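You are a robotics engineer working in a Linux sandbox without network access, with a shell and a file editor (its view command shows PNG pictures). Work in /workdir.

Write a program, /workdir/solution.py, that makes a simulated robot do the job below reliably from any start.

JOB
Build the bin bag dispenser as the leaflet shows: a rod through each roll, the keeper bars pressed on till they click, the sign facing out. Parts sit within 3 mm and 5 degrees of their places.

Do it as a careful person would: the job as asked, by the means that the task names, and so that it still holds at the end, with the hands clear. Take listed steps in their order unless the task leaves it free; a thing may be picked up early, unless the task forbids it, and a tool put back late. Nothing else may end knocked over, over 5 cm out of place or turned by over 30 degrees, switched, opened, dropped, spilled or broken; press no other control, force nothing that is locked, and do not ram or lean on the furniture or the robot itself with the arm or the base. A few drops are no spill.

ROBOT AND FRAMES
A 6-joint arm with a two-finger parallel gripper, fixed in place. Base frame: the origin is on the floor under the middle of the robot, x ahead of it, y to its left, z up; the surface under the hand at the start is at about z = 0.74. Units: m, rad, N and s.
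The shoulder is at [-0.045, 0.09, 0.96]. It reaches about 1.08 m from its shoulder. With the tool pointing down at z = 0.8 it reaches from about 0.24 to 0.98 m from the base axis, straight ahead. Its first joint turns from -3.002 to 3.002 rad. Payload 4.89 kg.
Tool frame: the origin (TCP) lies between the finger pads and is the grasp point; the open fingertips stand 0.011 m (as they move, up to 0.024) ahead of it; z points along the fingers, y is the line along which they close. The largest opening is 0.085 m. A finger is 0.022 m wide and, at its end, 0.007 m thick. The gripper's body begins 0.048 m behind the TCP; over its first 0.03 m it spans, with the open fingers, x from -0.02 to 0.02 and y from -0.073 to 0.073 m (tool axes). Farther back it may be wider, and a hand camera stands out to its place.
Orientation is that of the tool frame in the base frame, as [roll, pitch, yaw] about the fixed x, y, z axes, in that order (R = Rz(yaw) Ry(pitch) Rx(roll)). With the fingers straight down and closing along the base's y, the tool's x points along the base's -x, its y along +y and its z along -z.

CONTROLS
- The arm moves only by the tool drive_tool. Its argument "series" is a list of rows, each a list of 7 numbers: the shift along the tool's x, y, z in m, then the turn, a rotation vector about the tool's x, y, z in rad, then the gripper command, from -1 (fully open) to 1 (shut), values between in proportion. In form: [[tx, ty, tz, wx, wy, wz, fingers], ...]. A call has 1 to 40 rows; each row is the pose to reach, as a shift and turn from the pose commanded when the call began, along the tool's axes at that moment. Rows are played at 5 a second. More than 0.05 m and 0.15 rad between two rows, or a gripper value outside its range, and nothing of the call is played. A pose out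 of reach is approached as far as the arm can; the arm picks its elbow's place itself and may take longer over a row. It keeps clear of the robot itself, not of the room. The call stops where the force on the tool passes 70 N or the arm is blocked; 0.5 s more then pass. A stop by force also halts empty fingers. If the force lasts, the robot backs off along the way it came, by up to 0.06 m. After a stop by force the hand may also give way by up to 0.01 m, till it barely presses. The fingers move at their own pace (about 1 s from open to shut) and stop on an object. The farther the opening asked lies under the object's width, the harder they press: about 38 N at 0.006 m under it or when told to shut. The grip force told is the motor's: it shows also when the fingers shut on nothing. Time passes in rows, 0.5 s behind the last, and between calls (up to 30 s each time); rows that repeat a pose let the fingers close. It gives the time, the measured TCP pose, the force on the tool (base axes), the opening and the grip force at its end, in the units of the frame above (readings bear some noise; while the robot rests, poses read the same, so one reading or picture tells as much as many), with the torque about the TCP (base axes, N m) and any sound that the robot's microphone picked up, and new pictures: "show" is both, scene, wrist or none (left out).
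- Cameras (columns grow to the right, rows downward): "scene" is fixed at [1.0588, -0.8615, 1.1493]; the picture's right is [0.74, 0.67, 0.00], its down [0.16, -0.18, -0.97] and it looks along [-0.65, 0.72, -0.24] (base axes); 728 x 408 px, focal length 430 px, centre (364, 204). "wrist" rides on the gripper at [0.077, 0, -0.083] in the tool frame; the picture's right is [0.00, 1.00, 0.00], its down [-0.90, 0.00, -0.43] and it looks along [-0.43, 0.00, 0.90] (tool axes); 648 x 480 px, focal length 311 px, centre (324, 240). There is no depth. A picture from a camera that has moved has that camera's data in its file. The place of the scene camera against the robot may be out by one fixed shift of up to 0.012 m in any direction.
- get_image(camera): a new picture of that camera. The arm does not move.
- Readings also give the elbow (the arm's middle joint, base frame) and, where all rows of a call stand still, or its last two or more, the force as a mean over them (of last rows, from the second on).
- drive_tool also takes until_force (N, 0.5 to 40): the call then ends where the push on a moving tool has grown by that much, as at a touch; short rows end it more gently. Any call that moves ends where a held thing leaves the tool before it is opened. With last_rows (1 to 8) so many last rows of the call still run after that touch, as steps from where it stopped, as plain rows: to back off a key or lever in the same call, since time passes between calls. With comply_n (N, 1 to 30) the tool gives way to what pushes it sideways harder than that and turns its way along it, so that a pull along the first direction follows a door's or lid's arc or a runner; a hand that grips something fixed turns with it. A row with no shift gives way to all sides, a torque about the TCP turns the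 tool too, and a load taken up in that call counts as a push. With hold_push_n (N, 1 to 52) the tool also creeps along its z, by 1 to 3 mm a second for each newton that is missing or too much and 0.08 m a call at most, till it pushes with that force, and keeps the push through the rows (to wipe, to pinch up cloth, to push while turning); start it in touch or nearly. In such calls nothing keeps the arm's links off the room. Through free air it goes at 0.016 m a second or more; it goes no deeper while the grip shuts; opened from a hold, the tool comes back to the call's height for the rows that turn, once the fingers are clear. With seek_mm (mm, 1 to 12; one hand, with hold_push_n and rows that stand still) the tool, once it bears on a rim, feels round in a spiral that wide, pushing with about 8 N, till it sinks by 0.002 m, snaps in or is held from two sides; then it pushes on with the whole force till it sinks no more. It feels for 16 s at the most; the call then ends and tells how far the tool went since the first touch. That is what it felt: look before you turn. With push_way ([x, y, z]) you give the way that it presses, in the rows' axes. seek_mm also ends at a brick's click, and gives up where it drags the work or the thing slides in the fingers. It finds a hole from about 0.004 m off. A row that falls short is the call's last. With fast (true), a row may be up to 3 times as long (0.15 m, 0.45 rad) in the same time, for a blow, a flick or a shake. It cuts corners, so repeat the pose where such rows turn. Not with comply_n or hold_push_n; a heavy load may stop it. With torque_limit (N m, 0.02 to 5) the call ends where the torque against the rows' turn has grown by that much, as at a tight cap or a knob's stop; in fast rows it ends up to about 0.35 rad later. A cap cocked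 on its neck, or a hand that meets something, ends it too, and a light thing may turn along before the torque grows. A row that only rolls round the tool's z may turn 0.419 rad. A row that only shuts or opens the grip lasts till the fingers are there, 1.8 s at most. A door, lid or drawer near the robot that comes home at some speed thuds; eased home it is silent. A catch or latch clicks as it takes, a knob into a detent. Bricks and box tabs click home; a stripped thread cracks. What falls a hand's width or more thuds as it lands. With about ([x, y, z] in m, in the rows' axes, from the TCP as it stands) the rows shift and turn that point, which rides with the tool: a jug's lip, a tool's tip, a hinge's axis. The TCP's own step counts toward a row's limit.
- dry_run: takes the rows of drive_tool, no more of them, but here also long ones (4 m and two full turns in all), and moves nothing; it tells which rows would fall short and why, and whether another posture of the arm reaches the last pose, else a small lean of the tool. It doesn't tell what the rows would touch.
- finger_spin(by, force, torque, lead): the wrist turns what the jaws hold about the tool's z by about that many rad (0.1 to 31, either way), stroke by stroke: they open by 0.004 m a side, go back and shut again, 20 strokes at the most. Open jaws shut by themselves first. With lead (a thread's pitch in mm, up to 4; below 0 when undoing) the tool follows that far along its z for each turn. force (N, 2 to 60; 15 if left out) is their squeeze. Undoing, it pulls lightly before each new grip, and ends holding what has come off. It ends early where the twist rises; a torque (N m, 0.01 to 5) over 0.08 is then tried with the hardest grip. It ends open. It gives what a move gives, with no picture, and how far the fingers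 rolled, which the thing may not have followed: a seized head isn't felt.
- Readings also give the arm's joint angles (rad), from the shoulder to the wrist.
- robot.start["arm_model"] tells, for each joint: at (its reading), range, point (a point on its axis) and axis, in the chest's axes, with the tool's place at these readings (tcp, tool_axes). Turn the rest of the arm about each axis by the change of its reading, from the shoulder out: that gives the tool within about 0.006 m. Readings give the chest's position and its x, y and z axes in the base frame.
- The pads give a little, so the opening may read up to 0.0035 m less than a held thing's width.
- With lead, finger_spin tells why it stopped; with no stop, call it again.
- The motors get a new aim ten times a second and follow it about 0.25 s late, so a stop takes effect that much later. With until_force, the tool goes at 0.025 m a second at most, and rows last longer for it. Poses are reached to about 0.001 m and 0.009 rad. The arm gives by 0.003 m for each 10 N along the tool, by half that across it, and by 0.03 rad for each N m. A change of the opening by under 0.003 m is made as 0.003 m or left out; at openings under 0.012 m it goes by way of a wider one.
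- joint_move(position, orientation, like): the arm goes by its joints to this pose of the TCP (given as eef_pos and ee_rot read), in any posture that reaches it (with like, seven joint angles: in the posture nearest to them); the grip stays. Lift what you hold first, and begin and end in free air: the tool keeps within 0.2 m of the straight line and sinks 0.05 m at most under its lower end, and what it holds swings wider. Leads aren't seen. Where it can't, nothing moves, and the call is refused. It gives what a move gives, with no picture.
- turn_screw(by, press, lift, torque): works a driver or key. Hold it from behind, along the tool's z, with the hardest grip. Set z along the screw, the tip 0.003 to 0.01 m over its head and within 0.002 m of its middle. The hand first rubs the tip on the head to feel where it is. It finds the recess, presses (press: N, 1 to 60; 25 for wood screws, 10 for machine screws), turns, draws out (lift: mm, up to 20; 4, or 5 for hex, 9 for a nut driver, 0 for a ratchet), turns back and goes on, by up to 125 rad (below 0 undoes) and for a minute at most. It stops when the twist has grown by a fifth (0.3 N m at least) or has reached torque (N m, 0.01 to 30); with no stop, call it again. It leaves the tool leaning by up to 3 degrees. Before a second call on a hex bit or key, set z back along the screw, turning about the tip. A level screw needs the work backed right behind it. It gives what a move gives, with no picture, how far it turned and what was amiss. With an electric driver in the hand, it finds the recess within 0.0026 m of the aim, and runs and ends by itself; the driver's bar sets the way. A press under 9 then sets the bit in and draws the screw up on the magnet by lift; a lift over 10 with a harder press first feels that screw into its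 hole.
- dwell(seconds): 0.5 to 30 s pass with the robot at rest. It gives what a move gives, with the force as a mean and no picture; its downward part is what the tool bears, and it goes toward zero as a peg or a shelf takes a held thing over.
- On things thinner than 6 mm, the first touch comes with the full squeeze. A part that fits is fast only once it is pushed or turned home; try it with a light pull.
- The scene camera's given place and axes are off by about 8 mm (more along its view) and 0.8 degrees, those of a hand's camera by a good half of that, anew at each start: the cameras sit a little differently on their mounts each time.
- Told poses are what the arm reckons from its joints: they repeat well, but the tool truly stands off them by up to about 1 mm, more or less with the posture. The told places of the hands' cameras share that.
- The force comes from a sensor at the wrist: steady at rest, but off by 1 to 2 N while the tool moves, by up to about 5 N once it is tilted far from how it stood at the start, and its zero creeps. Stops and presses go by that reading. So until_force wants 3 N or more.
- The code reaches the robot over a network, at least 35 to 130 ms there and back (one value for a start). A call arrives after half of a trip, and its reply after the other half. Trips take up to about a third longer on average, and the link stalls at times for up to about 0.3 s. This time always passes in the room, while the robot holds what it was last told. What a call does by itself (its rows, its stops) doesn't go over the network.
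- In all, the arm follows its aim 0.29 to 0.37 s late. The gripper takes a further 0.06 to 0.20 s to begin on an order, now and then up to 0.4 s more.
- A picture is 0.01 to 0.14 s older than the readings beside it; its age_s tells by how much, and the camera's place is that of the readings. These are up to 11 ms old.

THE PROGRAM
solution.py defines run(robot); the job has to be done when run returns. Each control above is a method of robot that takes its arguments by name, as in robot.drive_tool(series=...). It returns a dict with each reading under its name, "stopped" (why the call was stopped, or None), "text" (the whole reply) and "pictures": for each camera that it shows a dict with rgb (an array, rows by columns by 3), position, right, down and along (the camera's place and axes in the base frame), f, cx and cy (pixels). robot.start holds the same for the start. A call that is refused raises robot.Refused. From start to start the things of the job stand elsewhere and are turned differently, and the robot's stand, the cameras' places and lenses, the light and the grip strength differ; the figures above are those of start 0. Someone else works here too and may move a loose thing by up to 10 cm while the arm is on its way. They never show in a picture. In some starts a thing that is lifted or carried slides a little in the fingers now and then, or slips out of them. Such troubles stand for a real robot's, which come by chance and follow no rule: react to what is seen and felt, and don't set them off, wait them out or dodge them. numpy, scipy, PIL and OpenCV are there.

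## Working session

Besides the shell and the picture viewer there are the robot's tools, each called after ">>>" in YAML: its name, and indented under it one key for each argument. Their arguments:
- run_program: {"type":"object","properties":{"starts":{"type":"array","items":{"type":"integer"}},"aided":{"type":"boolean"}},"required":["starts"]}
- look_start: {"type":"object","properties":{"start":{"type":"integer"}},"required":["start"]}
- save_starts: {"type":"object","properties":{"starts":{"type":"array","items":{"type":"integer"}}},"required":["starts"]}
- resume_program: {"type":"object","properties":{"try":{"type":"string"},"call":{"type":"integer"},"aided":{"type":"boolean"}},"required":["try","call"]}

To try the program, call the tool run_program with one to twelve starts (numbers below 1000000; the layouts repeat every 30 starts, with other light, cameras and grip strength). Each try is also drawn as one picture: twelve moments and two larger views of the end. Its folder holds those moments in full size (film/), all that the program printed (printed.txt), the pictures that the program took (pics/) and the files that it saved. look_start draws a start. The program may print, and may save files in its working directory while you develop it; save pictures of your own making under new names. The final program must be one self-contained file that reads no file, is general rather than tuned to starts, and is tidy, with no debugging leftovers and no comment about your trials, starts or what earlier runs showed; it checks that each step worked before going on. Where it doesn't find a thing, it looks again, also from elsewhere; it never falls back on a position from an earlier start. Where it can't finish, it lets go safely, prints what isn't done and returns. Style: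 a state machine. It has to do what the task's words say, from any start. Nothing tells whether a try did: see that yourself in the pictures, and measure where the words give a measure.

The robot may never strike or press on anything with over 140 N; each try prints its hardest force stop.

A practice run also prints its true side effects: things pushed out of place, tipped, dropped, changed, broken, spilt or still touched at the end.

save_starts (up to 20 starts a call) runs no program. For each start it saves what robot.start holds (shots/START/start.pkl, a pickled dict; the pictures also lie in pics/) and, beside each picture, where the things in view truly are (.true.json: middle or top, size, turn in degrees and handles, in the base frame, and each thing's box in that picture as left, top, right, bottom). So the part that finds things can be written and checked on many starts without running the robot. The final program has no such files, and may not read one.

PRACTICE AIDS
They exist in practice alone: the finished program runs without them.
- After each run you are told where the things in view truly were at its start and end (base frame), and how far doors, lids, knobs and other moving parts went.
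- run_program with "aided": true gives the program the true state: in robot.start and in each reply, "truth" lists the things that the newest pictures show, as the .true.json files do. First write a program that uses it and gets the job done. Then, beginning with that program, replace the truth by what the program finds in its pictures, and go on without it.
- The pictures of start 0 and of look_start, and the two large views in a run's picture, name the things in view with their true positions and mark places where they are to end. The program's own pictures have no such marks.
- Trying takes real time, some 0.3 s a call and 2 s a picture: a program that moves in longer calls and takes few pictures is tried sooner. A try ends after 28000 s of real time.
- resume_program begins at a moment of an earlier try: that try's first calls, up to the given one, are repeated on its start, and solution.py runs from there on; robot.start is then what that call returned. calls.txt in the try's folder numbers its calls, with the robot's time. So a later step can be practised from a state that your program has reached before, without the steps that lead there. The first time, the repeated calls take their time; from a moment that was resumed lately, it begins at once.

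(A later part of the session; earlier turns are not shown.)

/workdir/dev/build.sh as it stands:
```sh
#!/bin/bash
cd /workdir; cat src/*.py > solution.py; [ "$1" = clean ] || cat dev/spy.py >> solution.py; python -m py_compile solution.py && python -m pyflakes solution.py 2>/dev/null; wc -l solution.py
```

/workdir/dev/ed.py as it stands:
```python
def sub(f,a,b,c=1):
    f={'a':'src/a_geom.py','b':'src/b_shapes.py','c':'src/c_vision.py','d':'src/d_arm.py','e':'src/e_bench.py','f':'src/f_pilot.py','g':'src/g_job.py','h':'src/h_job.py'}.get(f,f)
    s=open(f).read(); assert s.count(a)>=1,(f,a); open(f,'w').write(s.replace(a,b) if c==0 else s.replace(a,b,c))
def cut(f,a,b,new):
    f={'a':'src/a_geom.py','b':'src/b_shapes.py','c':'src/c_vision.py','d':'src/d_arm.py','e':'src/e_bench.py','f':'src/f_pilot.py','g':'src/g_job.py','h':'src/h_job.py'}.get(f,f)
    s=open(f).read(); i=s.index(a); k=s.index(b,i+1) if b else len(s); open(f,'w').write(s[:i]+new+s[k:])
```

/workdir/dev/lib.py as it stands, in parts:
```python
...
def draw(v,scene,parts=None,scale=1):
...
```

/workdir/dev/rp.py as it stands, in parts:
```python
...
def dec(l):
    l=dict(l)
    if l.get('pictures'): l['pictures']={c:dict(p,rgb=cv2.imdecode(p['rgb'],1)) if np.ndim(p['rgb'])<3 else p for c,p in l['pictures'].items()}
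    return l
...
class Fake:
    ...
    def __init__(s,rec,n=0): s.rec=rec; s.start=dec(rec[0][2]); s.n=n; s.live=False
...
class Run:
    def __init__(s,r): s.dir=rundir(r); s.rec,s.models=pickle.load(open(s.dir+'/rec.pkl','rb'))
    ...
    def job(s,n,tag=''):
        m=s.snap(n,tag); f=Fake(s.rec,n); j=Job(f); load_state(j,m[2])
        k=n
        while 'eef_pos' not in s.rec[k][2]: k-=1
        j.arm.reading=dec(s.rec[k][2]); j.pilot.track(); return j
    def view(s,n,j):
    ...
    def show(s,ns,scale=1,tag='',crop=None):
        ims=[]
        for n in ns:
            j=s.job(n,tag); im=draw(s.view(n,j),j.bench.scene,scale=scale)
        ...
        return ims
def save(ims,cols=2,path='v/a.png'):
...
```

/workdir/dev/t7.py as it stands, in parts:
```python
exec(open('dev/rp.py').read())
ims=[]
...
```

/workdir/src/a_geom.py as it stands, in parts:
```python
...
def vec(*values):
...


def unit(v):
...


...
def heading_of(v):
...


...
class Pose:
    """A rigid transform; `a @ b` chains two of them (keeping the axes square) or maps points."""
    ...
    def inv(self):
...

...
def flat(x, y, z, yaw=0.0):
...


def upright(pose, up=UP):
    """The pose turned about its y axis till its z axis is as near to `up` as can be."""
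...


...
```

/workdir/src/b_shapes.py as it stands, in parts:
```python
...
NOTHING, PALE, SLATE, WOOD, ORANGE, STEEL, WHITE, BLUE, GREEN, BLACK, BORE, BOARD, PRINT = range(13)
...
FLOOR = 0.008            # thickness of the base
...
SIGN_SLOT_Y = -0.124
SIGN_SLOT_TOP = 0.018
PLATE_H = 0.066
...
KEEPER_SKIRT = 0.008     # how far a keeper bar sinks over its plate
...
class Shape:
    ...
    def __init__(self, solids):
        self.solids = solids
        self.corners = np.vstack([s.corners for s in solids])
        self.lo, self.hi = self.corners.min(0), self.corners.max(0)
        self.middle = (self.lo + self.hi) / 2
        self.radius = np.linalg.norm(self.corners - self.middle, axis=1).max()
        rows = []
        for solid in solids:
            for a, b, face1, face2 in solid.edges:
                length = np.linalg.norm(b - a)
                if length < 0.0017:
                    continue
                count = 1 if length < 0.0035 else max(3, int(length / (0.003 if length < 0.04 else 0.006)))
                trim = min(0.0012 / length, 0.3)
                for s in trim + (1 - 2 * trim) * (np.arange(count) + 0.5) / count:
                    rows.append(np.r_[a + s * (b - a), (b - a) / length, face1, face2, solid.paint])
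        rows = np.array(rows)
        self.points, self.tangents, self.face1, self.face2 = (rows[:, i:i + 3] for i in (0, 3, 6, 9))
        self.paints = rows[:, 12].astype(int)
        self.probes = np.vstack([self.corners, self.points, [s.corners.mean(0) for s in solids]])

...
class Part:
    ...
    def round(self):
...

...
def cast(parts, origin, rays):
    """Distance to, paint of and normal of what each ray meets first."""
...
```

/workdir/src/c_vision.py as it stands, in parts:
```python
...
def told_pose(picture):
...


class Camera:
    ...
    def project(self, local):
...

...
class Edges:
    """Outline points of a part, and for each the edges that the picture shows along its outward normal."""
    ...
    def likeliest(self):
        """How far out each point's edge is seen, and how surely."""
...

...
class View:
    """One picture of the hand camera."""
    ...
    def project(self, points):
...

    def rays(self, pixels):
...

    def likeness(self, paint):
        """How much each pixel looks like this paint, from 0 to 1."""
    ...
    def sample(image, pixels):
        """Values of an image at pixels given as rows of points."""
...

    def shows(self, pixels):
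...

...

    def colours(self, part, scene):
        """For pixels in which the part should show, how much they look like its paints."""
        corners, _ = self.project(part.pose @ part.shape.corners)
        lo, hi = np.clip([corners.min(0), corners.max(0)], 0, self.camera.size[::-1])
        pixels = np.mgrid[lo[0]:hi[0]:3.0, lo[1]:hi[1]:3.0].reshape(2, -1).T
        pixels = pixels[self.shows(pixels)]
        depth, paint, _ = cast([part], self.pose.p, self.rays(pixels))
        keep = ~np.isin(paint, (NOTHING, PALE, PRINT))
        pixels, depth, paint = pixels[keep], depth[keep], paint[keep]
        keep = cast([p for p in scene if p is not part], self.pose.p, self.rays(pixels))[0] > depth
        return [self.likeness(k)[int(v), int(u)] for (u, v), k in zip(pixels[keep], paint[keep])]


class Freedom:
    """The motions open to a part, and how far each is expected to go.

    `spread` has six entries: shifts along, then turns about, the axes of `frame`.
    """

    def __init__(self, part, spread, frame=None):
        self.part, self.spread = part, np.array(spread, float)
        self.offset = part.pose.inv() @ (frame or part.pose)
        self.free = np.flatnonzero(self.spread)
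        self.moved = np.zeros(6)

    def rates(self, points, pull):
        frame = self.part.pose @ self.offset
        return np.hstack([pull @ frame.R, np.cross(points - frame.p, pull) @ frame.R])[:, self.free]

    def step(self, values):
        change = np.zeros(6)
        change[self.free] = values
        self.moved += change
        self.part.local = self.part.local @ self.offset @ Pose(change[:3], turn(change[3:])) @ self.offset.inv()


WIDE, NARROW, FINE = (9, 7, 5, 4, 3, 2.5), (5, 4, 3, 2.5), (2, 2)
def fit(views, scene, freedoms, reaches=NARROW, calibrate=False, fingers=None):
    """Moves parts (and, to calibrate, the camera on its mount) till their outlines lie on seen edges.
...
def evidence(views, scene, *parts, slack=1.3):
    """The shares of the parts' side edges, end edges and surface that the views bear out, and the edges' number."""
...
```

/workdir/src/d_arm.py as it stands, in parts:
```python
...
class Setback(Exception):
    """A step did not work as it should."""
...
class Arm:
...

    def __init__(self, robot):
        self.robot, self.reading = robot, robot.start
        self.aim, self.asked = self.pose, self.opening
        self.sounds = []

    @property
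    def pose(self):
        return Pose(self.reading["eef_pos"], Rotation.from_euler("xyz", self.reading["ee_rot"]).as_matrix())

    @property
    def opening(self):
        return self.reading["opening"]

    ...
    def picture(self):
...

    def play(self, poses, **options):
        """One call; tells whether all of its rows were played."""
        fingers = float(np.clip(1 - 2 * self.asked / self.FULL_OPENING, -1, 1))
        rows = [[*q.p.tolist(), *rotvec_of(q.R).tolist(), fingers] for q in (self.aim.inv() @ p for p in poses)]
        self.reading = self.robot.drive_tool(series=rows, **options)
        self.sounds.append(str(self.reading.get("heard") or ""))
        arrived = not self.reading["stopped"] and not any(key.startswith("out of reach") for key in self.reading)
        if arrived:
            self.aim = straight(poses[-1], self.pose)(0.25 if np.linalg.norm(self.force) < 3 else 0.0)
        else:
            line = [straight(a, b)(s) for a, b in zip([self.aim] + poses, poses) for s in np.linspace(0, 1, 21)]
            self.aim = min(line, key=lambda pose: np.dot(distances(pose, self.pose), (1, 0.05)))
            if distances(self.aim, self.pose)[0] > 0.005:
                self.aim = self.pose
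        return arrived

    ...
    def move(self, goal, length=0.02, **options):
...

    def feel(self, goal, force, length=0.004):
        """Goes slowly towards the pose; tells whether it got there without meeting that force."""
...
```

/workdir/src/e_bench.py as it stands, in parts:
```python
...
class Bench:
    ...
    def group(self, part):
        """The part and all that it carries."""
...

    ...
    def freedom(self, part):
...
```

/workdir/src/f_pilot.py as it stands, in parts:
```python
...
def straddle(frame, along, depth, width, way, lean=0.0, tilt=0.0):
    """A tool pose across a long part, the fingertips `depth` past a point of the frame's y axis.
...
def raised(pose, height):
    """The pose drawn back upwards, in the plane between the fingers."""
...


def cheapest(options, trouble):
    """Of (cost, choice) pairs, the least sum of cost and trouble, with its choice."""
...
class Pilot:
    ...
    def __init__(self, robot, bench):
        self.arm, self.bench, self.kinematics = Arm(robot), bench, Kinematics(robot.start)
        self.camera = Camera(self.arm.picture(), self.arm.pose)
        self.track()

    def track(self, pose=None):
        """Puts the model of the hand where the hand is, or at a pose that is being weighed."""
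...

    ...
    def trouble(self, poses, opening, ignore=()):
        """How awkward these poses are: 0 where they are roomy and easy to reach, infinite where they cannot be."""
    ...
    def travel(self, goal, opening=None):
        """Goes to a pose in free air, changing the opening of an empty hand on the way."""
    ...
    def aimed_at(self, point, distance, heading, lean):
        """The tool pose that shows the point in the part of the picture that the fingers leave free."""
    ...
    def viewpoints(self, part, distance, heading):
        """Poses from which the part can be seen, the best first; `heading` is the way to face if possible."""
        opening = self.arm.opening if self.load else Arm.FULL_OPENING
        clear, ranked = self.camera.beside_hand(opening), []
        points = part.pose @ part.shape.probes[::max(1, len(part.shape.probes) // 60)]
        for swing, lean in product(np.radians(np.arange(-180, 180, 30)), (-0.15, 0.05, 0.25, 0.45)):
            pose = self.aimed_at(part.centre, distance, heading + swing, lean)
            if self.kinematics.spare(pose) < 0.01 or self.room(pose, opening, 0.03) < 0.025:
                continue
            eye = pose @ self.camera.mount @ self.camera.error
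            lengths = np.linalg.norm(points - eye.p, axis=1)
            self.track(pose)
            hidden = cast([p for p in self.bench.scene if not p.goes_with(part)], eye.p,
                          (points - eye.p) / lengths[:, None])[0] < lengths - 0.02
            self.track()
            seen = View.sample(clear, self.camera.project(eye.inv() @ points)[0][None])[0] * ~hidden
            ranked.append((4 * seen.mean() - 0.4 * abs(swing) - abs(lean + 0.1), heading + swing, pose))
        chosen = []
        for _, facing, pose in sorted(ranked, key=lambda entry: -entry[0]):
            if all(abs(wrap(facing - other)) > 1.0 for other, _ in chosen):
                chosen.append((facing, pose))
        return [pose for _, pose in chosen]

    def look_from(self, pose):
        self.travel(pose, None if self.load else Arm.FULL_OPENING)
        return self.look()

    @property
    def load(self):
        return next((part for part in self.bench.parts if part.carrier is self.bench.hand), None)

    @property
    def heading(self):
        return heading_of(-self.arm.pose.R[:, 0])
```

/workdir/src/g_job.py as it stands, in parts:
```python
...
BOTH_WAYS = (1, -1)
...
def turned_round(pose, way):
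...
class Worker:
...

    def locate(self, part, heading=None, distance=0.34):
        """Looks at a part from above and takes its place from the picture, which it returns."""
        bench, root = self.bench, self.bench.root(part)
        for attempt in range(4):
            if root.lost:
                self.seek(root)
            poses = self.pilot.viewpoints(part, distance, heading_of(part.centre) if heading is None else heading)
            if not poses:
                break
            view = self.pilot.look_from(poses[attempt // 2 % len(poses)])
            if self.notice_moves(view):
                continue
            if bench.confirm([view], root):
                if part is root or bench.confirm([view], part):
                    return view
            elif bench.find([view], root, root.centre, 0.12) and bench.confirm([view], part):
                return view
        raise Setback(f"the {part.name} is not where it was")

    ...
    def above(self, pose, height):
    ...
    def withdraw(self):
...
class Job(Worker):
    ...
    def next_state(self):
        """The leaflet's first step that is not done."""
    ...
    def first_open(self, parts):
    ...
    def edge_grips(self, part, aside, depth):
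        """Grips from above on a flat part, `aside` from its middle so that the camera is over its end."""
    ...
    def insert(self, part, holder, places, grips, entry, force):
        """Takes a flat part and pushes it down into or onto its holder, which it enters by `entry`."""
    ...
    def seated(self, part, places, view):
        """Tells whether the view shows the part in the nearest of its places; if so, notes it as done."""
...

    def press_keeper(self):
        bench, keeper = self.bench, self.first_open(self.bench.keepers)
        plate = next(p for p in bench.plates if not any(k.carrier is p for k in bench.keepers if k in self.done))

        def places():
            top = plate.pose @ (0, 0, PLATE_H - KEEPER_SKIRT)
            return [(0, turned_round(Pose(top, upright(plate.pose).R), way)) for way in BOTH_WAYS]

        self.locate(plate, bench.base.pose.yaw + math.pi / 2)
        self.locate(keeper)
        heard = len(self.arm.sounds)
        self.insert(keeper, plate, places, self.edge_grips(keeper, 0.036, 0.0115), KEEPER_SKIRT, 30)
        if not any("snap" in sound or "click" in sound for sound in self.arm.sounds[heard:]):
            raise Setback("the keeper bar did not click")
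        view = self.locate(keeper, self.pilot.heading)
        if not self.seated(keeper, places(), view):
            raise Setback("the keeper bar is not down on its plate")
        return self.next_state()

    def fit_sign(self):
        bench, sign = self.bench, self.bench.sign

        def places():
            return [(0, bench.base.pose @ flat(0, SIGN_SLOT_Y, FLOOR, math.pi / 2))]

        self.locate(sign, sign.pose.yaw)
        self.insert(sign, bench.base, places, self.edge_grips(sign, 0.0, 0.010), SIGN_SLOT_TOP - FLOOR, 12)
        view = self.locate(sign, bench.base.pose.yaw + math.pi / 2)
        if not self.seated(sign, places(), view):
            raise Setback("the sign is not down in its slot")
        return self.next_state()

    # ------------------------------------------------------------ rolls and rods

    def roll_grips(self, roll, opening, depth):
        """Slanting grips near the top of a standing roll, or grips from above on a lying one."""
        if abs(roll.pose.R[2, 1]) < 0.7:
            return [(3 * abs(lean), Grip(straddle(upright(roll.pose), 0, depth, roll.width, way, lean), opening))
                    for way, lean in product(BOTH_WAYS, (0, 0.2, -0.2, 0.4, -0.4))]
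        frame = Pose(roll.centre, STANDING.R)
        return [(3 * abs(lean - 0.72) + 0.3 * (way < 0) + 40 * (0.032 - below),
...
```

```bash
cd /workdir; cat > /tmp/e.py <<'E'
exec(open('dev/ed.py').read())
cut('d','''    def __init__(self, robot):
        self.robot, self.reading''','''    @property
    def opening''','''    def __init__(self, robot):
        self.robot, self.sounds = robot, []
        self.read(robot.start)
        self.aim, self.asked = self.pose, self.opening

    def read(self, reading):
        self.reading = reading
        self.pose = Pose(reading["eef_pos"], Rotation.from_euler("xyz", reading["ee_rot"]).as_matrix())
        if reading.get("heard"):
            self.sounds.append(str(reading["heard"]))

''')
sub('d','''        self.reading = self.robot.drive_tool(series=rows, **options)
        self.sounds.append(str(self.reading.get("heard") or ""))
''','''        self.read(self.robot.drive_tool(series=rows, **options))
''')
sub('f','''        self.track()
        return View(self.arm.picture(), self.arm.opening, self.camera)''','''        view = View(self.arm.picture(), self.arm.opening, self.camera)
        self.arm.pose = view.told @ self.camera.mount.inv()
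        self.track()
        return view''')
sub('dev/rp.py',"j.arm.reading=dec(s.rec[k][2]); j.pilot.track(); return j","""j.arm.read(dec(s.rec[k][2]))
        if s.rec[n][2].get('pictures'): j.arm.pose=told_pose(s.rec[n][2]['pictures']['wrist'])@j.pilot.camera.mount.inv()
        j.arm.aim=j.arm.pose; j.pilot.track(); return j""")

# sign facing, keeper re-press
cut('g',"    def press_keeper(self):","    # ------------------------------------------------------------ rolls and rods",'''    def press_keeper(self):
        bench, keeper = self.bench, self.first_open(self.bench.keepers)
        plate = next(p for p in bench.plates if not any(k.carrier is p for k in bench.keepers if k in self.done))

        def places():
            top = plate.pose @ (0, 0, PLATE_H - KEEPER_SKIRT)
            return [(0, turned_round(Pose(top, upright(plate.pose).R), way)) for way in BOTH_WAYS]

        self.locate(plate, bench.base.pose.yaw + math.pi / 2)
        self.locate(keeper)
        self.arm.sounds.clear()
        self.insert(keeper, plate, places, self.edge_grips(keeper, 0.036, 0.0115), KEEPER_SKIRT, 30)
        for along in (0, 0.07, -0.07):
            if not self.clicked():
                self.push_down(keeper, along, 35)
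        if not self.clicked():
            raise Setback("the keeper bar did not click")
        view = self.locate(keeper, self.pilot.heading)
        if not self.seated(keeper, places(), view):
            raise Setback("the keeper bar is not down on its plate")
        return self.next_state()

    def clicked(self):
        return any(word in sound for sound in self.arm.sounds for word in ("snap", "click"))

    def push_down(self, part, along, force):
        """Presses on the top of a part with the shut fingertips."""
        top = part.pose @ Pose((0, 0, part.shape.hi[2]))
        _, pose = cheapest([(0, straddle(top, along, 0, 0, way)) for way in BOTH_WAYS],
                           lambda pose: self.pilot.trouble([pose, raised(pose, 0.03)], 0, [part]))
        if pose is None:
            raise Setback(f"there is no room to press on the {part.name}")
        self.pilot.travel(self.above(pose, 0.03), 0.0)
        self.arm.move(raised(pose, 0.012))
        self.arm.feel(raised(pose, -0.006 - 0.0003 * force), force, 0.0025)
        self.withdraw()

    def fit_sign(self):
        bench, sign = self.bench, self.bench.sign

        def places():
            return [(0, bench.base.pose @ flat(0, SIGN_SLOT_Y, FLOOR, math.pi / 2))]

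        self.read_sign()
        self.insert(sign, bench.base, places, self.edge_grips(sign, 0.0, 0.010), SIGN_SLOT_TOP - FLOOR, 12)
        view = self.read_sign()
        if not self.seated(sign, places(), view):
            raise Setback("the sign is not down in its slot")
        return self.next_state()

    def read_sign(self):
        """Locates the sign and sees which of its faces is the printed one; returns the view."""
        sign = self.bench.sign
        view = self.locate(sign, sign.pose.yaw)
        spots = np.array(list(product([0.0], np.linspace(-0.07, 0.07, 29), np.linspace(0.018, 0.032, 4))))
        for _ in range(3):
            slant = unit(sign.pose.inv() @ view.pose.p - sign.shape.middle)[0]
            pixels = view.project(sign.pose @ (spots + (0.002 * np.sign(slant), 0, 0)))[0]
            pixels = pixels[view.shows(pixels)]
            if abs(slant) > 0.3 and len(pixels) > 0.7 * len(spots):
                printed = View.sample(view.likeness(BLUE) + view.likeness(GREEN), pixels[None]).mean() > 0.12
                if printed != (slant < 0):
                    sign.pose = turned_round(sign.pose, -1)
                return view
            poses = [pose for pose in self.pilot.viewpoints(sign, 0.3, sign.pose.yaw, facing=sign.pose.R[:, 0])]
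            view = self.pilot.look_from(poses[0])
        raise Setback("the face of the sign cannot be seen")

''')
E
grep -n "def viewpoints" -A24 src/f_pilot.py | head -5; python - <<'E'
exec(open('dev/rp.py').read())
R=Run('16_1'); j=R.job(318,'load'); b=j.bench; m=j.pilot.camera.mount
# view direction of the eye for the leans
for lean in (-0.15,0.05,0.25,0.45,0.65):
    p=j.pilot.aimed_at(vec(0.5,0.3,0.76),0.34,0,lean); e=(p@m).p-vec(0.5,0.3,0.76); print(lean,unit(e).round(2),p.p.round(3))
E
```

```text
107:    def viewpoints(self, part, distance, heading):
108-        """Poses from which the part can be seen, the best first; `heading` is the way to face if possible."""
109-        opening = self.arm.opening if self.load else Arm.FULL_OPENING
110-        clear, ranked = self.camera.beside_hand(opening), []
111-        points = part.pose @ part.shape.probes[::max(1, len(part.shape.probes) // 60)]
-0.15 [-0. -0.  1.] [0.562 0.3   1.006]
0.05 [-0.2  -0.    0.98] [0.512 0.3   1.014]
0.25 [-0.39 -0.    0.92] [0.462 0.3   1.011]
0.45 [-0.57 -0.    0.82] [0.413 0.3   0.998]
0.65 [-0.72 -0.    0.69] [0.367 0.3   0.976]
```

```bash
cd /workdir; cat >> /tmp/e.py <<'E'
cut('g',"        self.read_sign()\n        self.insert","    # ------------------------------------------------------------ rolls and rods",'''        self.read_sign()
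        self.insert(sign, bench.base, places, self.edge_grips(sign, 0.0, 0.010), SIGN_SLOT_TOP - FLOOR, 12)
        view = self.locate(sign, bench.base.pose.yaw + math.pi / 2)
        if not self.seated(sign, places(), view):
            raise Setback("the sign is not down in its slot")
        return self.next_state()

    def read_sign(self):
        """Locates the sign and makes sure which of its faces is the printed one."""
        sign = self.bench.sign
        for _ in range(2):
            view = self.locate(sign, sign.pose.yaw, side=-sign.pose.R[:, 0])
            pixels, paints = view.surface(sign, self.bench.scene)
            face = View.sample(view.likeness(BLUE) + view.likeness(GREEN), pixels[None, paints == PRINT])
            if face.sum() > 3 + 0.08 * face.size:
                return
            sign.pose = turned_round(sign.pose, -1)
        raise Setback("the print on the sign cannot be made out")

''')
cut('c',"    def colours(self","class Freedom",'''    def surface(self, part, scene):
        """A grid of the pixels in which the part should show, with its paint there."""
        corners, _ = self.project(part.pose @ part.shape.corners)
        lo, hi = np.clip([corners.min(0), corners.max(0)], 0, self.camera.size[::-1])
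        pixels = np.mgrid[lo[0]:hi[0]:3.0, lo[1]:hi[1]:3.0].reshape(2, -1).T
        pixels = pixels[self.shows(pixels)]
        depth, paint, _ = cast([part], self.pose.p, self.rays(pixels))
        pixels, depth, paint = (a[paint != NOTHING] for a in (pixels, depth, paint))
        keep = cast([p for p in scene if p is not part], self.pose.p, self.rays(pixels))[0] > depth
        return pixels[keep], paint[keep]

    def colours(self, part, scene):
        """For pixels in which the part should show a telling paint, how much they look like it."""
        return [self.likeness(k)[int(v), int(u)] for (u, v), k in zip(*self.surface(part, scene))
                if k not in (PALE, PRINT)]


''')
sub('f','''    def viewpoints(self, part, distance, heading):
        """Poses from which the part can be seen, the best first; `heading` is the way to face if possible."""''','''    def viewpoints(self, part, distance, heading, side=None):
        """Poses from which the part can be seen, the best first.

        `heading` is the way to face if possible, and `side` a direction from the part in which the eye has to be.
        """''')
sub('f',"(-0.15, 0.05, 0.25, 0.45)):\n            pose = self.aimed_at(part.centre, distance, heading + swing, lean)\n",
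"(-0.6, -0.15, 0.05, 0.25, 0.45)):\n            pose = self.aimed_at(part.centre, distance, heading + swing, lean)\n            eye = pose @ self.camera.mount @ self.camera.error\n            if side is not None and unit(eye.p - part.centre) @ side < 0.35:\n                continue\n")
sub('f',"                continue\n            eye = pose @ self.camera.mount @ self.camera.error\n            lengths","                continue\n            lengths")
sub('g',"def locate(self, part, heading=None, distance=0.34):","def locate(self, part, heading=None, distance=0.34, side=None):")
sub('g',"            poses = self.pilot.viewpoints(part, distance, heading_of(part.centre) if heading is None else heading)\n","            facing = heading_of(part.centre) if heading is None else heading\n            poses = self.pilot.viewpoints(part, distance, facing, side)\n")
E
python /tmp/e.py; dev/build.sh
```

```text
1829 solution.py
```

>>> run_program:
  starts: [0,2,5,6]
  aided: true

```text
start 0: the program ran to its end; ended at 84 s after 32 calls; force stops 0; side effects: none; picture: runs/017_start0/film.png
truly, at the start (base frame, m): dispenser base middle [0.403, 0.422, 0.752], turned 129.0 degrees; side plate middle [0.505, 0.29, 0.779], turned -49.0 degrees; side plate middle [0.534, 0.256, 0.779], turned -49.0 degrees; rod middle [0.188, 0.595, 0.76], turned -29.0 degrees; black bag roll middle [0.171, 0.773, 0.822], turned -11.0 degrees; rod middle [0.222, 0.575, 0.76], turned -29.0 degrees; green bag roll middle [0.318, 0.759, 0.822], turned 0.0 degrees; rod middle [0.257, 0.556, 0.76], turned -29.0 degrees; blue bag roll middle [0.079, 0.623, 0.822], turned 114.0 degrees; colour sign middle [0.564, 0.222, 0.764], turned -139.0 degrees; keeper bar middle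 [0.603, 0.188, 0.748], turned -44.0 degrees; keeper bar middle [0.804, 0.287, 0.748], turned -56.0 degrees; rod rest middle [0.224, 0.575, 0.751], turned 61.0 degrees; dispenser leaflet middle [0.668, 0.59, 0.873], turned -46.0 degrees
truly, at the end (base frame, m): dispenser base middle [0.403, 0.422, 0.752], turned 129.0 degrees; side plate middle [0.503, 0.288, 0.779], turned -50.0 degrees; side plate middle [0.534, 0.256, 0.779], turned -49.0 degrees; rod middle [0.188, 0.595, 0.76], turned -29.0 degrees; black bag roll middle [0.171, 0.773, 0.822], turned -11.0 degrees; rod middle [0.222, 0.575, 0.76], turned -29.0 degrees; green bag roll middle [0.318, 0.759, 0.822], turned 0.0 degrees; rod middle [0.257, 0.556, 0.76], turned -29.0 degrees; blue bag roll middle [0.079, 0.623, 0.822], turned 114.0 degrees; colour sign middle [0.564, 0.222, 0.764], turned -139.0 degrees; keeper bar middle [0.603, 0.188, 0.748], turned -44.0 degrees; keeper bar middle [0.804, 0.287, 0.748], turned -56.0 degrees; plate rack middle [0.534, 0.256, 0.75], turned -49.0 degrees; dispenser leaflet middle [0.668, 0.59, 0.873], turned -46.0 degrees; rod rest middle [0.224, 0.575, 0.751], turned 61.0 degrees
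Setback while trying to stand a side plate in its channel: the arm was held up on its way
done: []

start 2: the program ran to its end; ended at 106 s after 46 calls; force stops 0; side effects: bd cheek0 is still touched; picture: runs/017_start2/film.png
truly, at the start (base frame, m): dispenser base middle [0.449, 0.497, 0.752], turned -36.0 degrees; side plate middle [0.571, 0.354, 0.779], turned -42.0 degrees; side plate middle [0.605, 0.324, 0.779], turned -42.0 degrees; rod middle [0.287, 0.69, 0.76], turned -47.0 degrees; black bag roll middle [0.162, 0.746, 0.822], turned 136.0 degrees; rod middle [0.315, 0.661, 0.76], turned -47.0 degrees; green bag roll middle [0.269, 0.915, 0.822], turned 10.0 degrees; rod middle [0.342, 0.631, 0.76], turned -47.0 degrees; blue bag roll middle [0.067, 0.7, 0.822], turned 100.0 degrees; colour sign middle [0.639, 0.294, 0.764], turned -132.0 degrees; keeper bar middle [0.671, 0.235, 0.748], turned 140.0 degrees; keeper bar middle [0.714, 0.178, 0.748], turned 128.0 degrees; rod rest middle [0.315, 0.66, 0.751], turned 43.0 degrees
truly, at the end (base frame, m): dispenser base middle [0.449, 0.497, 0.752], turned -36.0 degrees; side plate middle [0.511, 0.565, 0.958], turned -42.0 degrees; side plate middle [0.605, 0.324, 0.779], turned -42.0 degrees; rod middle [0.287, 0.69, 0.76], turned -47.0 degrees; black bag roll middle [0.162, 0.746, 0.822], turned 136.0 degrees; rod middle [0.315, 0.661, 0.76], turned -47.0 degrees; green bag roll middle [0.269, 0.915, 0.822], turned 10.0 degrees; rod middle [0.342, 0.631, 0.76], turned -47.0 degrees; blue bag roll middle [0.067, 0.7, 0.822], turned 100.0 degrees; colour sign middle [0.639, 0.294, 0.764], turned -132.0 degrees; keeper bar middle [0.671, 0.235, 0.748], turned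 140.0 degrees; keeper bar middle [0.714, 0.178, 0.748], turned 128.0 degrees; dispenser leaflet middle [0.628, 0.749, 0.873], turned -49.0 degrees; rod rest middle [0.315, 0.66, 0.751], turned 43.0 degrees; plate rack middle [0.605, 0.324, 0.75], turned -42.0 degrees
Setback while trying to stand a side plate in its channel: the base cannot be made out under the side plate
done: []

start 5: the program ran to its end; ended at 399 s after 205 calls; force stops 0; side effects: none; picture: runs/017_start5/film.png
truly, at the start (base frame, m): dispenser base middle [0.564, 0.43, 0.752], turned -43.0 degrees; side plate middle [0.668, 0.322, 0.779], turned -45.0 degrees; side plate middle [0.7, 0.29, 0.779], turned -45.0 degrees; rod middle [0.368, 0.63, 0.76], turned -33.0 degrees; black bag roll middle [0.254, 0.512, 0.822], turned -140.0 degrees; rod middle [0.402, 0.609, 0.76], turned -33.0 degrees; green bag roll middle [0.496, 0.802, 0.822], turned 87.0 degrees; rod middle [0.436, 0.587, 0.76], turned -33.0 degrees; blue bag roll middle [0.257, 0.698, 0.822], turned -73.0 degrees; colour sign middle [0.732, 0.258, 0.764], turned -135.0 degrees; keeper bar middle [0.781, 0.208, 0.748], turned -48.0 degrees; keeper bar middle [0.841, 0.124, 0.748], turned -75.0 degrees; slide clicker middle [0.124, 0.76, 0.749], turned -49.0 degrees; travel mouse middle [0.039, 0.81, 0.754], turned -40.0 degrees; notepad middle [0.219, 0.849, 0.75], turned -35.0 degrees; rod rest middle [0.403, 0.608, 0.751], turned 57.0 degrees
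truly, at the end (base frame, m): dispenser base middle [0.564, 0.43, 0.752], turned -43.0 degrees; side plate middle [0.639, 0.371, 0.781], turned -44.0 degrees; side plate middle [0.501, 0.502, 0.781], turned -43.0 degrees; rod middle [0.368, 0.63, 0.76], turned -32.0 degrees; black bag roll middle [0.254, 0.512, 0.822], turned -140.0 degrees; rod middle [0.62, 0.488, 0.796], turned 46.0 degrees; green bag roll middle [0.671, 0.292, 0.782], turned 135.0 degrees; rod middle [0.625, 0.246, 0.777], turned -45.0 degrees; blue bag roll middle [0.619, 0.487, 0.792], turned 46.0 degrees; colour sign middle [0.732, 0.258, 0.764], turned -135.0 degrees; keeper bar middle [0.781, 0.208, 0.748], turned -48.0 degrees; keeper bar middle [0.841, 0.124, 0.748], turned -75.0 degrees; plate rack middle [0.7, 0.29, 0.75], turned -45.0 degrees
Setback while trying to push the rod through the roll: the rod is not where it was
done: ['side plate', 'side plate', 'blue roll']

start 6: the program ran to its end; ended at 291 s after 142 calls; force stops 0; side effects: none; picture: runs/017_start6/film.png
truly, at the start (base frame, m): dispenser base middle [0.391, 0.363, 0.752], turned -42.0 degrees; side plate middle [0.523, 0.262, 0.779], turned -50.0 degrees; side plate middle [0.552, 0.228, 0.779], turned -50.0 degrees; rod middle [0.193, 0.516, 0.76], turned -31.0 degrees; black bag roll middle [0.091, 0.629, 0.822], turned 103.0 degrees; rod middle [0.227, 0.495, 0.76], turned -31.0 degrees; green bag roll middle [0.19, 0.693, 0.822], turned 135.0 degrees; rod middle [0.262, 0.474, 0.76], turned -31.0 degrees; blue bag roll middle [0.039, 0.532, 0.822], turned 130.0 degrees; colour sign middle [0.581, 0.193, 0.764], turned -140.0 degrees; keeper bar middle [0.699, 0.179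, 0.748], turned -41.0 degrees; keeper bar middle [0.717, 0.07, 0.748], turned -58.0 degrees; plate rack middle [0.552, 0.228, 0.75], turned -50.0 degrees
truly, at the end (base frame, m): dispenser base middle [0.391, 0.363, 0.752], turned -42.0 degrees; side plate middle [0.468, 0.307, 0.781], turned -42.0 degrees; side plate middle [0.328, 0.434, 0.781], turned -42.0 degrees; rod middle [0.193, 0.516, 0.76], turned -31.0 degrees; black bag roll middle [0.091, 0.629, 0.822], turned 103.0 degrees; rod middle [0.227, 0.495, 0.76], turned -31.0 degrees; green bag roll middle [0.19, 0.693, 0.822], turned 135.0 degrees; rod middle [0.262, 0.474, 0.76], turned -31.0 degrees; blue bag roll middle [0.039, 0.532, 0.822], turned 130.0 degrees; colour sign middle [0.581, 0.193, 0.764], turned -140.0 degrees; keeper bar middle [0.699, 0.179, 0.748], turned -41.0 degrees; keeper bar middle [0.717, 0.07, 0.748], turned -58.0 degrees; rod rest middle [0.229, 0.495, 0.751], turned 59.0 degrees; slide clicker middle [-0.018, 0.689, 0.749], turned -49.0 degrees; notepad middle [0.078, 0.778, 0.75], turned -35.0 degrees
Setback while trying to lay a roll in the rack: the blue roll is not where it was
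done: ['side plate', 'side plate']
```

```bash
cd /workdir; dev/lg 17_0 25; echo ---; dev/lg 17_2 25; echo ---; dev/lg 17_5 185; echo ---;  dev/lg 17_6 68
```

```text
  seen#26 plate rack True 100/86/90 err [1.0, 1.4, 0.9] tilt 0
  seen#26 side plate True 88/100/90 err [0.7, 0.9, 0.9] tilt 0
  one#28 plate rack True [0.77, 0.78, 0.9, 383.0] err [1.1, 1.2, 0.9] tilt 0
    .30 t=80.9 8r 7 [0.479, 0.2663, 0.8151] F[-0.1, 1.0, 0.7] o=0.0216
    .32 t=84.0 3r  [0.4787, 0.2661, 0.8449] F[-0.1, 0.8, -0.3] o=0.0 STOP stopped in row 3: the held thing left the tool; the commande
!! the arm was held up on its way
---
  seen#26 plate rack True 81/77/89 err [0.6, -0.0, 0.4] tilt 0
  seen#26 side plate True 86/100/91 err [1.0, 0.3, 0.4] tilt 0
  one#28 plate rack True [0.8, 0.73, 0.86, 346.0] err [0.4, 0.0, 0.4] tilt 0
    .30 t=83.6 8r 7 [0.5479, 0.3271, 0.8146] F[0.3, -0.4, 0.3] o=0.0216
  load#34 side plate 93/76/88 [-35.0, 0.1, 35.9] pitch 0.2 slope -0.2 err [0.5, 0.5, -0.1] tilt 0
  load#36 side plate 100/60/94 [-34.8, 0.1, 35.9] pitch 0.3 slope 0.1 err [0.5, 0.5, 0.2] tilt 0
  one#36 base False [0.96, 0.78, 0.96, 186.0] err [1.0, 0.1, 0.4] tilt 0
  seen#38 base True 97/85/97 err [0.3, 0.4, 0.4] tilt 0
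  load#40 side plate 96/66/94 [-34.8, 0.1, 35.8] pitch 0.4 slope -0.1 err [0.1, -0.0, 0.4] tilt 0
  one#40 base False [0.96, 0.79, 0.94, 186.0] err [0.3, 0.4, 0.4] tilt 0
  seen#42 base True 97/85/95 err [0.7, 0.6, 0.4] tilt 0
  load#44 side plate 96/66/95 [-34.9, 0.1, 35.9] pitch 0.3 slope -0.2 err [0.3, 0.3, 0.1] tilt 0
  one#44 base False [0.96, 0.8, 0.97, 186.0] err [0.7, 0.6, 0.4] tilt 0
  seen#46 base True 98/93/95 err [0.7, 0.4, 0.4] tilt 0
!! the base cannot be made out under the side plate
---
  load#188 rod 87/100/90 [-31.0, -0.1, 35.7] pitch 29.4 slope -0.3 err [-0.0, -1.2, 0.0] tilt 90
  load#190 rod 91/100/89 [-30.9, -0.1, 35.8] pitch 29.4 slope -0.3 err [-0.3, -0.5, -0.6] tilt 90
    .192 t=378.9 9r 6 [0.5179, 0.14, 0.7972] F[0.4, -0.6, -1.2] o=0.0115
    .194 t=385.1 27r 8 [0.5926, 0.2141, 0.7973] F[0.4, -0.2, -1.5] o=0.0115
== CENTRE 197 t 388.9 cpu 99
  seen#199 plate rack True 60/95/83 err [0.7, -1.0, -0.1] tilt 0
  seen#199 rod False 27/80/99 err [-0.0, -0.3, 0.1] tilt 90
  seen#199 rod False 27/80/98 err [-0.0, -0.2, 0.1] tilt 90
  seen#201 plate rack True 62/95/83 err [0.8, -0.9, -0.1] tilt 0
  seen#201 rod False 27/80/99 err [0.1, -0.1, 0.1] tilt 90
  seen#201 rod False 27/80/99 err [0.1, -0.1, 0.1] tilt 90
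  seen#203 plate rack True 58/96/84 err [0.8, -1.0, -0.1] tilt 0
  seen#203 rod False 28/71/100 err [-0.2, 0.2, 0.1] tilt 90
  seen#203 rod False 31/71/100 err [-0.2, 0.1, 0.1] tilt 90
  seen#205 plate rack True 58/96/83 err [0.9, -1.0, -0.1] tilt 0
  seen#205 rod False 28/71/99 err [-0.1, 0.1, 0.1] tilt 90
  seen#205 rod False 28/71/100 err [-0.1, 0.2, 0.1] tilt 90
!! the rod is not where it was
---
  seen#70 blue roll False 0/100/81 err [0.2, -1.0, 0.6] tilt 0
  seen#70 blue roll False 0/100/81 err [0.2, -1.0, 0.6] tilt 0
  find#70 blue roll False  [0.039 0.532 0.823]
  find#72 blue roll False  [0.039 0.532 0.823]
  find#74 blue roll False  [0.039 0.532 0.823]
  find#76 blue roll False  [0.039 0.532 0.823]
  find#92 blue roll True 96/82/80 [0.039 0.532 0.823]
  seen#94 blue roll False 0/100/82 err [0.1, -1.0, 0.5] tilt 0
  seen#94 blue roll False 0/100/82 err [0.1, -1.0, 0.5] tilt 0
  find#94 blue roll False  [0.039 0.532 0.823]
  find#96 blue roll False  [0.039 0.532 0.823]
  find#98 blue roll False  [0.039 0.532 0.823]
  find#100 blue roll False  [0.039 0.532 0.823]
  find#116 blue roll True 93/83/81 [0.039 0.532 0.823]
  seen#118 blue roll False 0/95/84 err [-0.0, -1.0, 0.2] tilt 0
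  seen#118 blue roll False 0/95/84 err [-0.0, -1.0, 0.2] tilt 0
  find#118 blue roll False  [0.039 0.532 0.823]
  find#120 blue roll False  [0.039 0.532 0.823]
  find#122 blue roll False  [0.039 0.532 0.823]
  find#124 blue roll False  [0.039 0.532 0.823]
  find#140 blue roll True 94/82/81 [0.039 0.532 0.823]
  seen#142 blue roll False 0/93/82 err [0.3, -1.0, 0.4] tilt 0
  seen#142 blue roll False 0/93/82 err [0.3, -1.0, 0.4] tilt 0
  find#142 blue roll False  [0.039 0.532 0.823]
!! the blue roll is not where it was
```

```bash
cd /workdir; python - <<'E'
exec(open('dev/rp.py').read())
R=Run('17_2'); j=R.job(36); b=j.bench; v=R.view(36,j); ims=[draw(v,b.scene)]
print(evidence([v],b.scene,*b.group(b.base)))
for r in NARROW:
    fit([v],b.scene,[b.freedom(b.base)],(r,)); print(r,b.base.pose.p,b.base.pose.yaw,evidence([v],b.scene,b.base))
ims.append(draw(v,b.scene))
ims+=Run('17_5').show([199])+Run('17_6').show([70])
save(ims)
E
```

```text
Evidence(sides=np.float64(0.9622641509433962), ends=np.float64(0.775), colour=np.float32(0.9607413), count=186)
5 [0.45684369 0.50350024 0.74043361] -0.6235544387208645 Evidence(sides=np.float64(0.04716981132075472), ends=np.float64(0.625), colour=np.float32(0.9670264), count=186)
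4 [0.45655401 0.50291997 0.74043361] -0.6229444363388498 Evidence(sides=np.float64(0.02830188679245283), ends=np.float64(0.4), colour=np.float32(0.9602285), count=186)
3 [0.45642461 0.50275303 0.74043361] -0.6238452587377226 Evidence(sides=np.float64(0.02830188679245283), ends=np.float64(0.4), colour=np.float32(0.95770997), count=186)
2.5 [0.45642306 0.5027406  0.74043361] -0.6240606143491458 Evidence(sides=np.float64(0.02830188679245283), ends=np.float64(0.3875), colour=np.float32(0.95770997), count=186)
```

View /workdir/v/a.png

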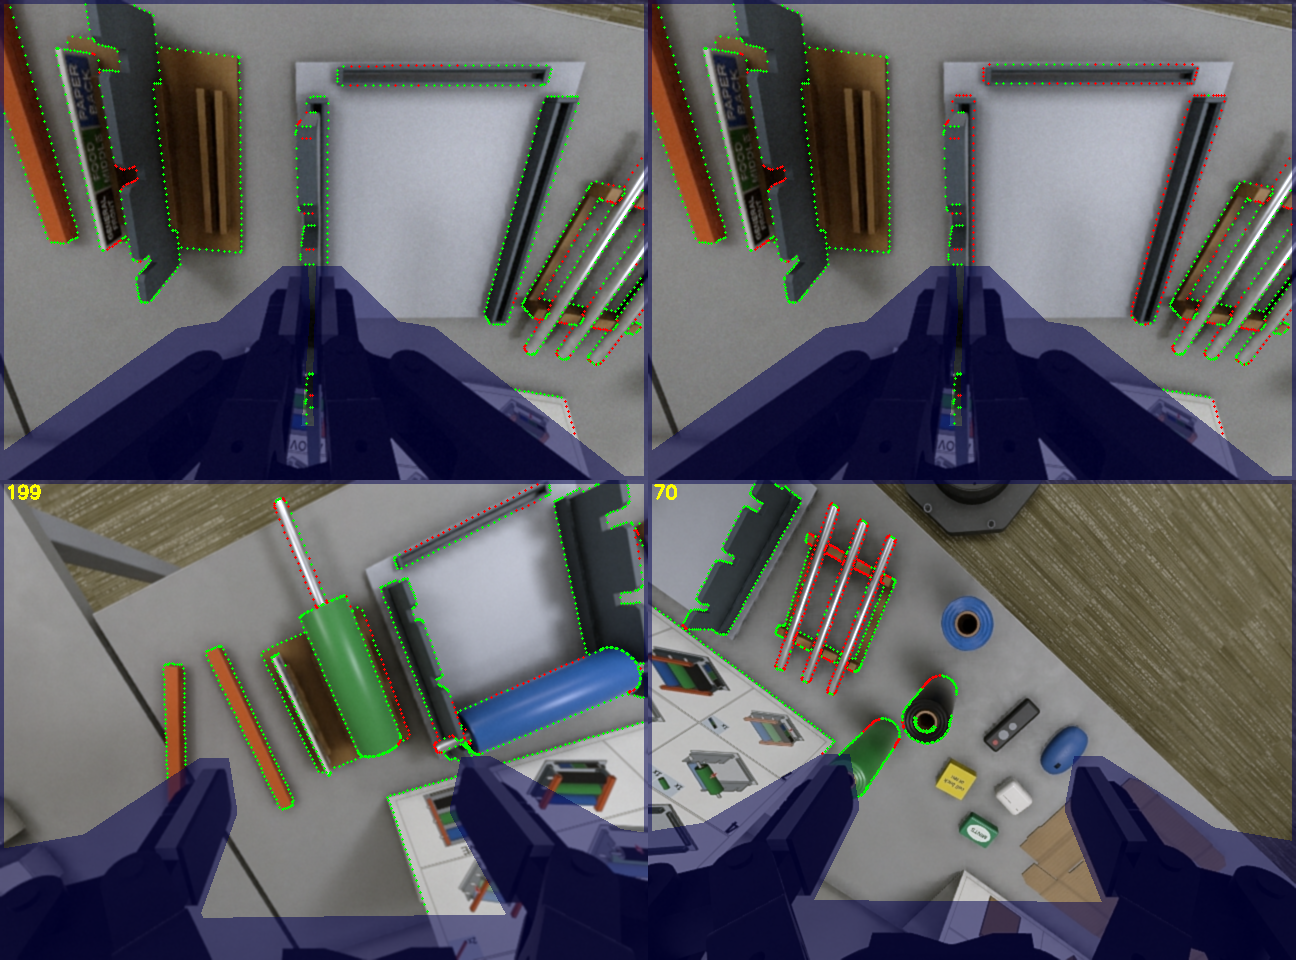

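```bash
cd /workdir; python - <<'E'
exec(open('dev/rp.py').read())
R=Run('17_2'); j=R.job(36); b=j.bench; v=R.view(36,j)
e=Edges(v,b.base,b.scene,5); s,t=e.likeliest()
for a in list(zip(e.pixels.round(0).tolist(),e.across.round(1).tolist(),s.round(1),t.round(1),e.endwise))[::4]: print(*a)
save([draw(v,b.scene,scale=4)[200:1400,1100:2500]])
E
```

```text
[546.0, 65.0] [-0.0, -1.0] -0.2 1.0 True
[514.0, 65.0] [-0.0, -1.0] -3.8 1.0 True
[481.0, 65.0] [-0.0, -1.0] -3.8 1.0 True
[449.0, 65.0] [-0.0, -1.0] -3.9 1.0 True
[416.0, 65.0] [-0.0, -1.0] -3.9 1.0 True
[384.0, 66.0] [-0.0, -1.0] -4.0 1.0 True
[351.0, 66.0] [-0.0, -1.0] -4.0 1.0 True
[337.0, 78.0] [-1.0, -0.0] 0.2 1.0 False
[357.0, 85.0] [0.0, 1.0] -2.5 1.0 True
[388.0, 85.0] [0.0, 1.0] -2.8 1.0 True
[418.0, 85.0] [0.0, 1.0] -2.8 1.0 True
[449.0, 85.0] [0.0, 1.0] 1.1 1.0 True
[480.0, 85.0] [0.0, 1.0] 1.0 1.0 True
[510.0, 85.0] [0.0, 1.0] 1.0 1.0 True
[548.0, 81.0] [1.0, 0.3] -0.3 1.0 False
[540.0, 85.0] [0.0, 1.0] 0.8 1.0 True
[558.0, 96.0] [-0.0, -1.0] -0.3 1.0 True
[567.0, 96.0] [0.0, -1.0] -0.2 1.0 True
[577.0, 96.0] [0.0, -1.0] -0.0 1.0 True
[536.0, 126.0] [-1.0, -0.3] -0.3 1.0 False
[528.0, 155.0] [-1.0, -0.3] -0.2 1.0 False
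[520.0, 182.0] [-1.0, -0.3] -0.3 1.0 False
[513.0, 208.0] [-1.0, -0.3] -0.2 1.0 False
[507.0, 231.0] [-1.0, -0.3] -0.1 1.0 False
[500.0, 253.0] [-1.0, -0.3] -0.2 1.0 False
[495.0, 274.0] [-1.0, -0.3] -0.2 1.0 False
[489.0, 293.0] [-1.0, -0.3] -0.1 1.0 False
[484.0, 311.0] [-1.0, -0.3] -0.3 1.0 False
[501.0, 324.0] [0.0, 1.0] -3.3 1.0 True
[487.0, 319.0] [-0.8, 0.6] -0.6 1.0 True
[509.0, 317.0] [1.0, 0.3] -0.7 1.0 False
[515.0, 298.0] [1.0, 0.3] -3.2 1.0 False
[521.0, 277.0] [1.0, 0.3] -3.4 1.0 False
[528.0, 256.0] [1.0, 0.3] -3.2 1.0 False
[536.0, 232.0] [1.0, 0.3] -3.5 1.0 False
[544.0, 207.0] [1.0, 0.3] -3.6 1.0 False
[553.0, 180.0] [1.0, 0.3] -3.6 1.0 False
[562.0, 151.0] [1.0, 0.3] -3.8 1.0 False
[572.0, 120.0] [1.0, 0.3] -3.9 1.0 False
[320.0, 96.0] [-0.0, -1.0] -0.8 1.0 True
[306.0, 103.0] [-1.0, 0.0] 0.0 1.0 False
[327.0, 251.0] [1.0, 0.0] 0.5 1.0 False
[327.0, 227.0] [1.0, 0.0] -3.7 1.0 False
[327.0, 202.0] [1.0, 0.0] 0.5 1.0 False
[327.0, 174.0] [1.0, 0.0] 0.5 1.0 False
[327.0, 144.0] [1.0, 0.0] -4.0 1.0 False
[328.0, 112.0] [1.0, 0.0] -4.2 1.0 False
```

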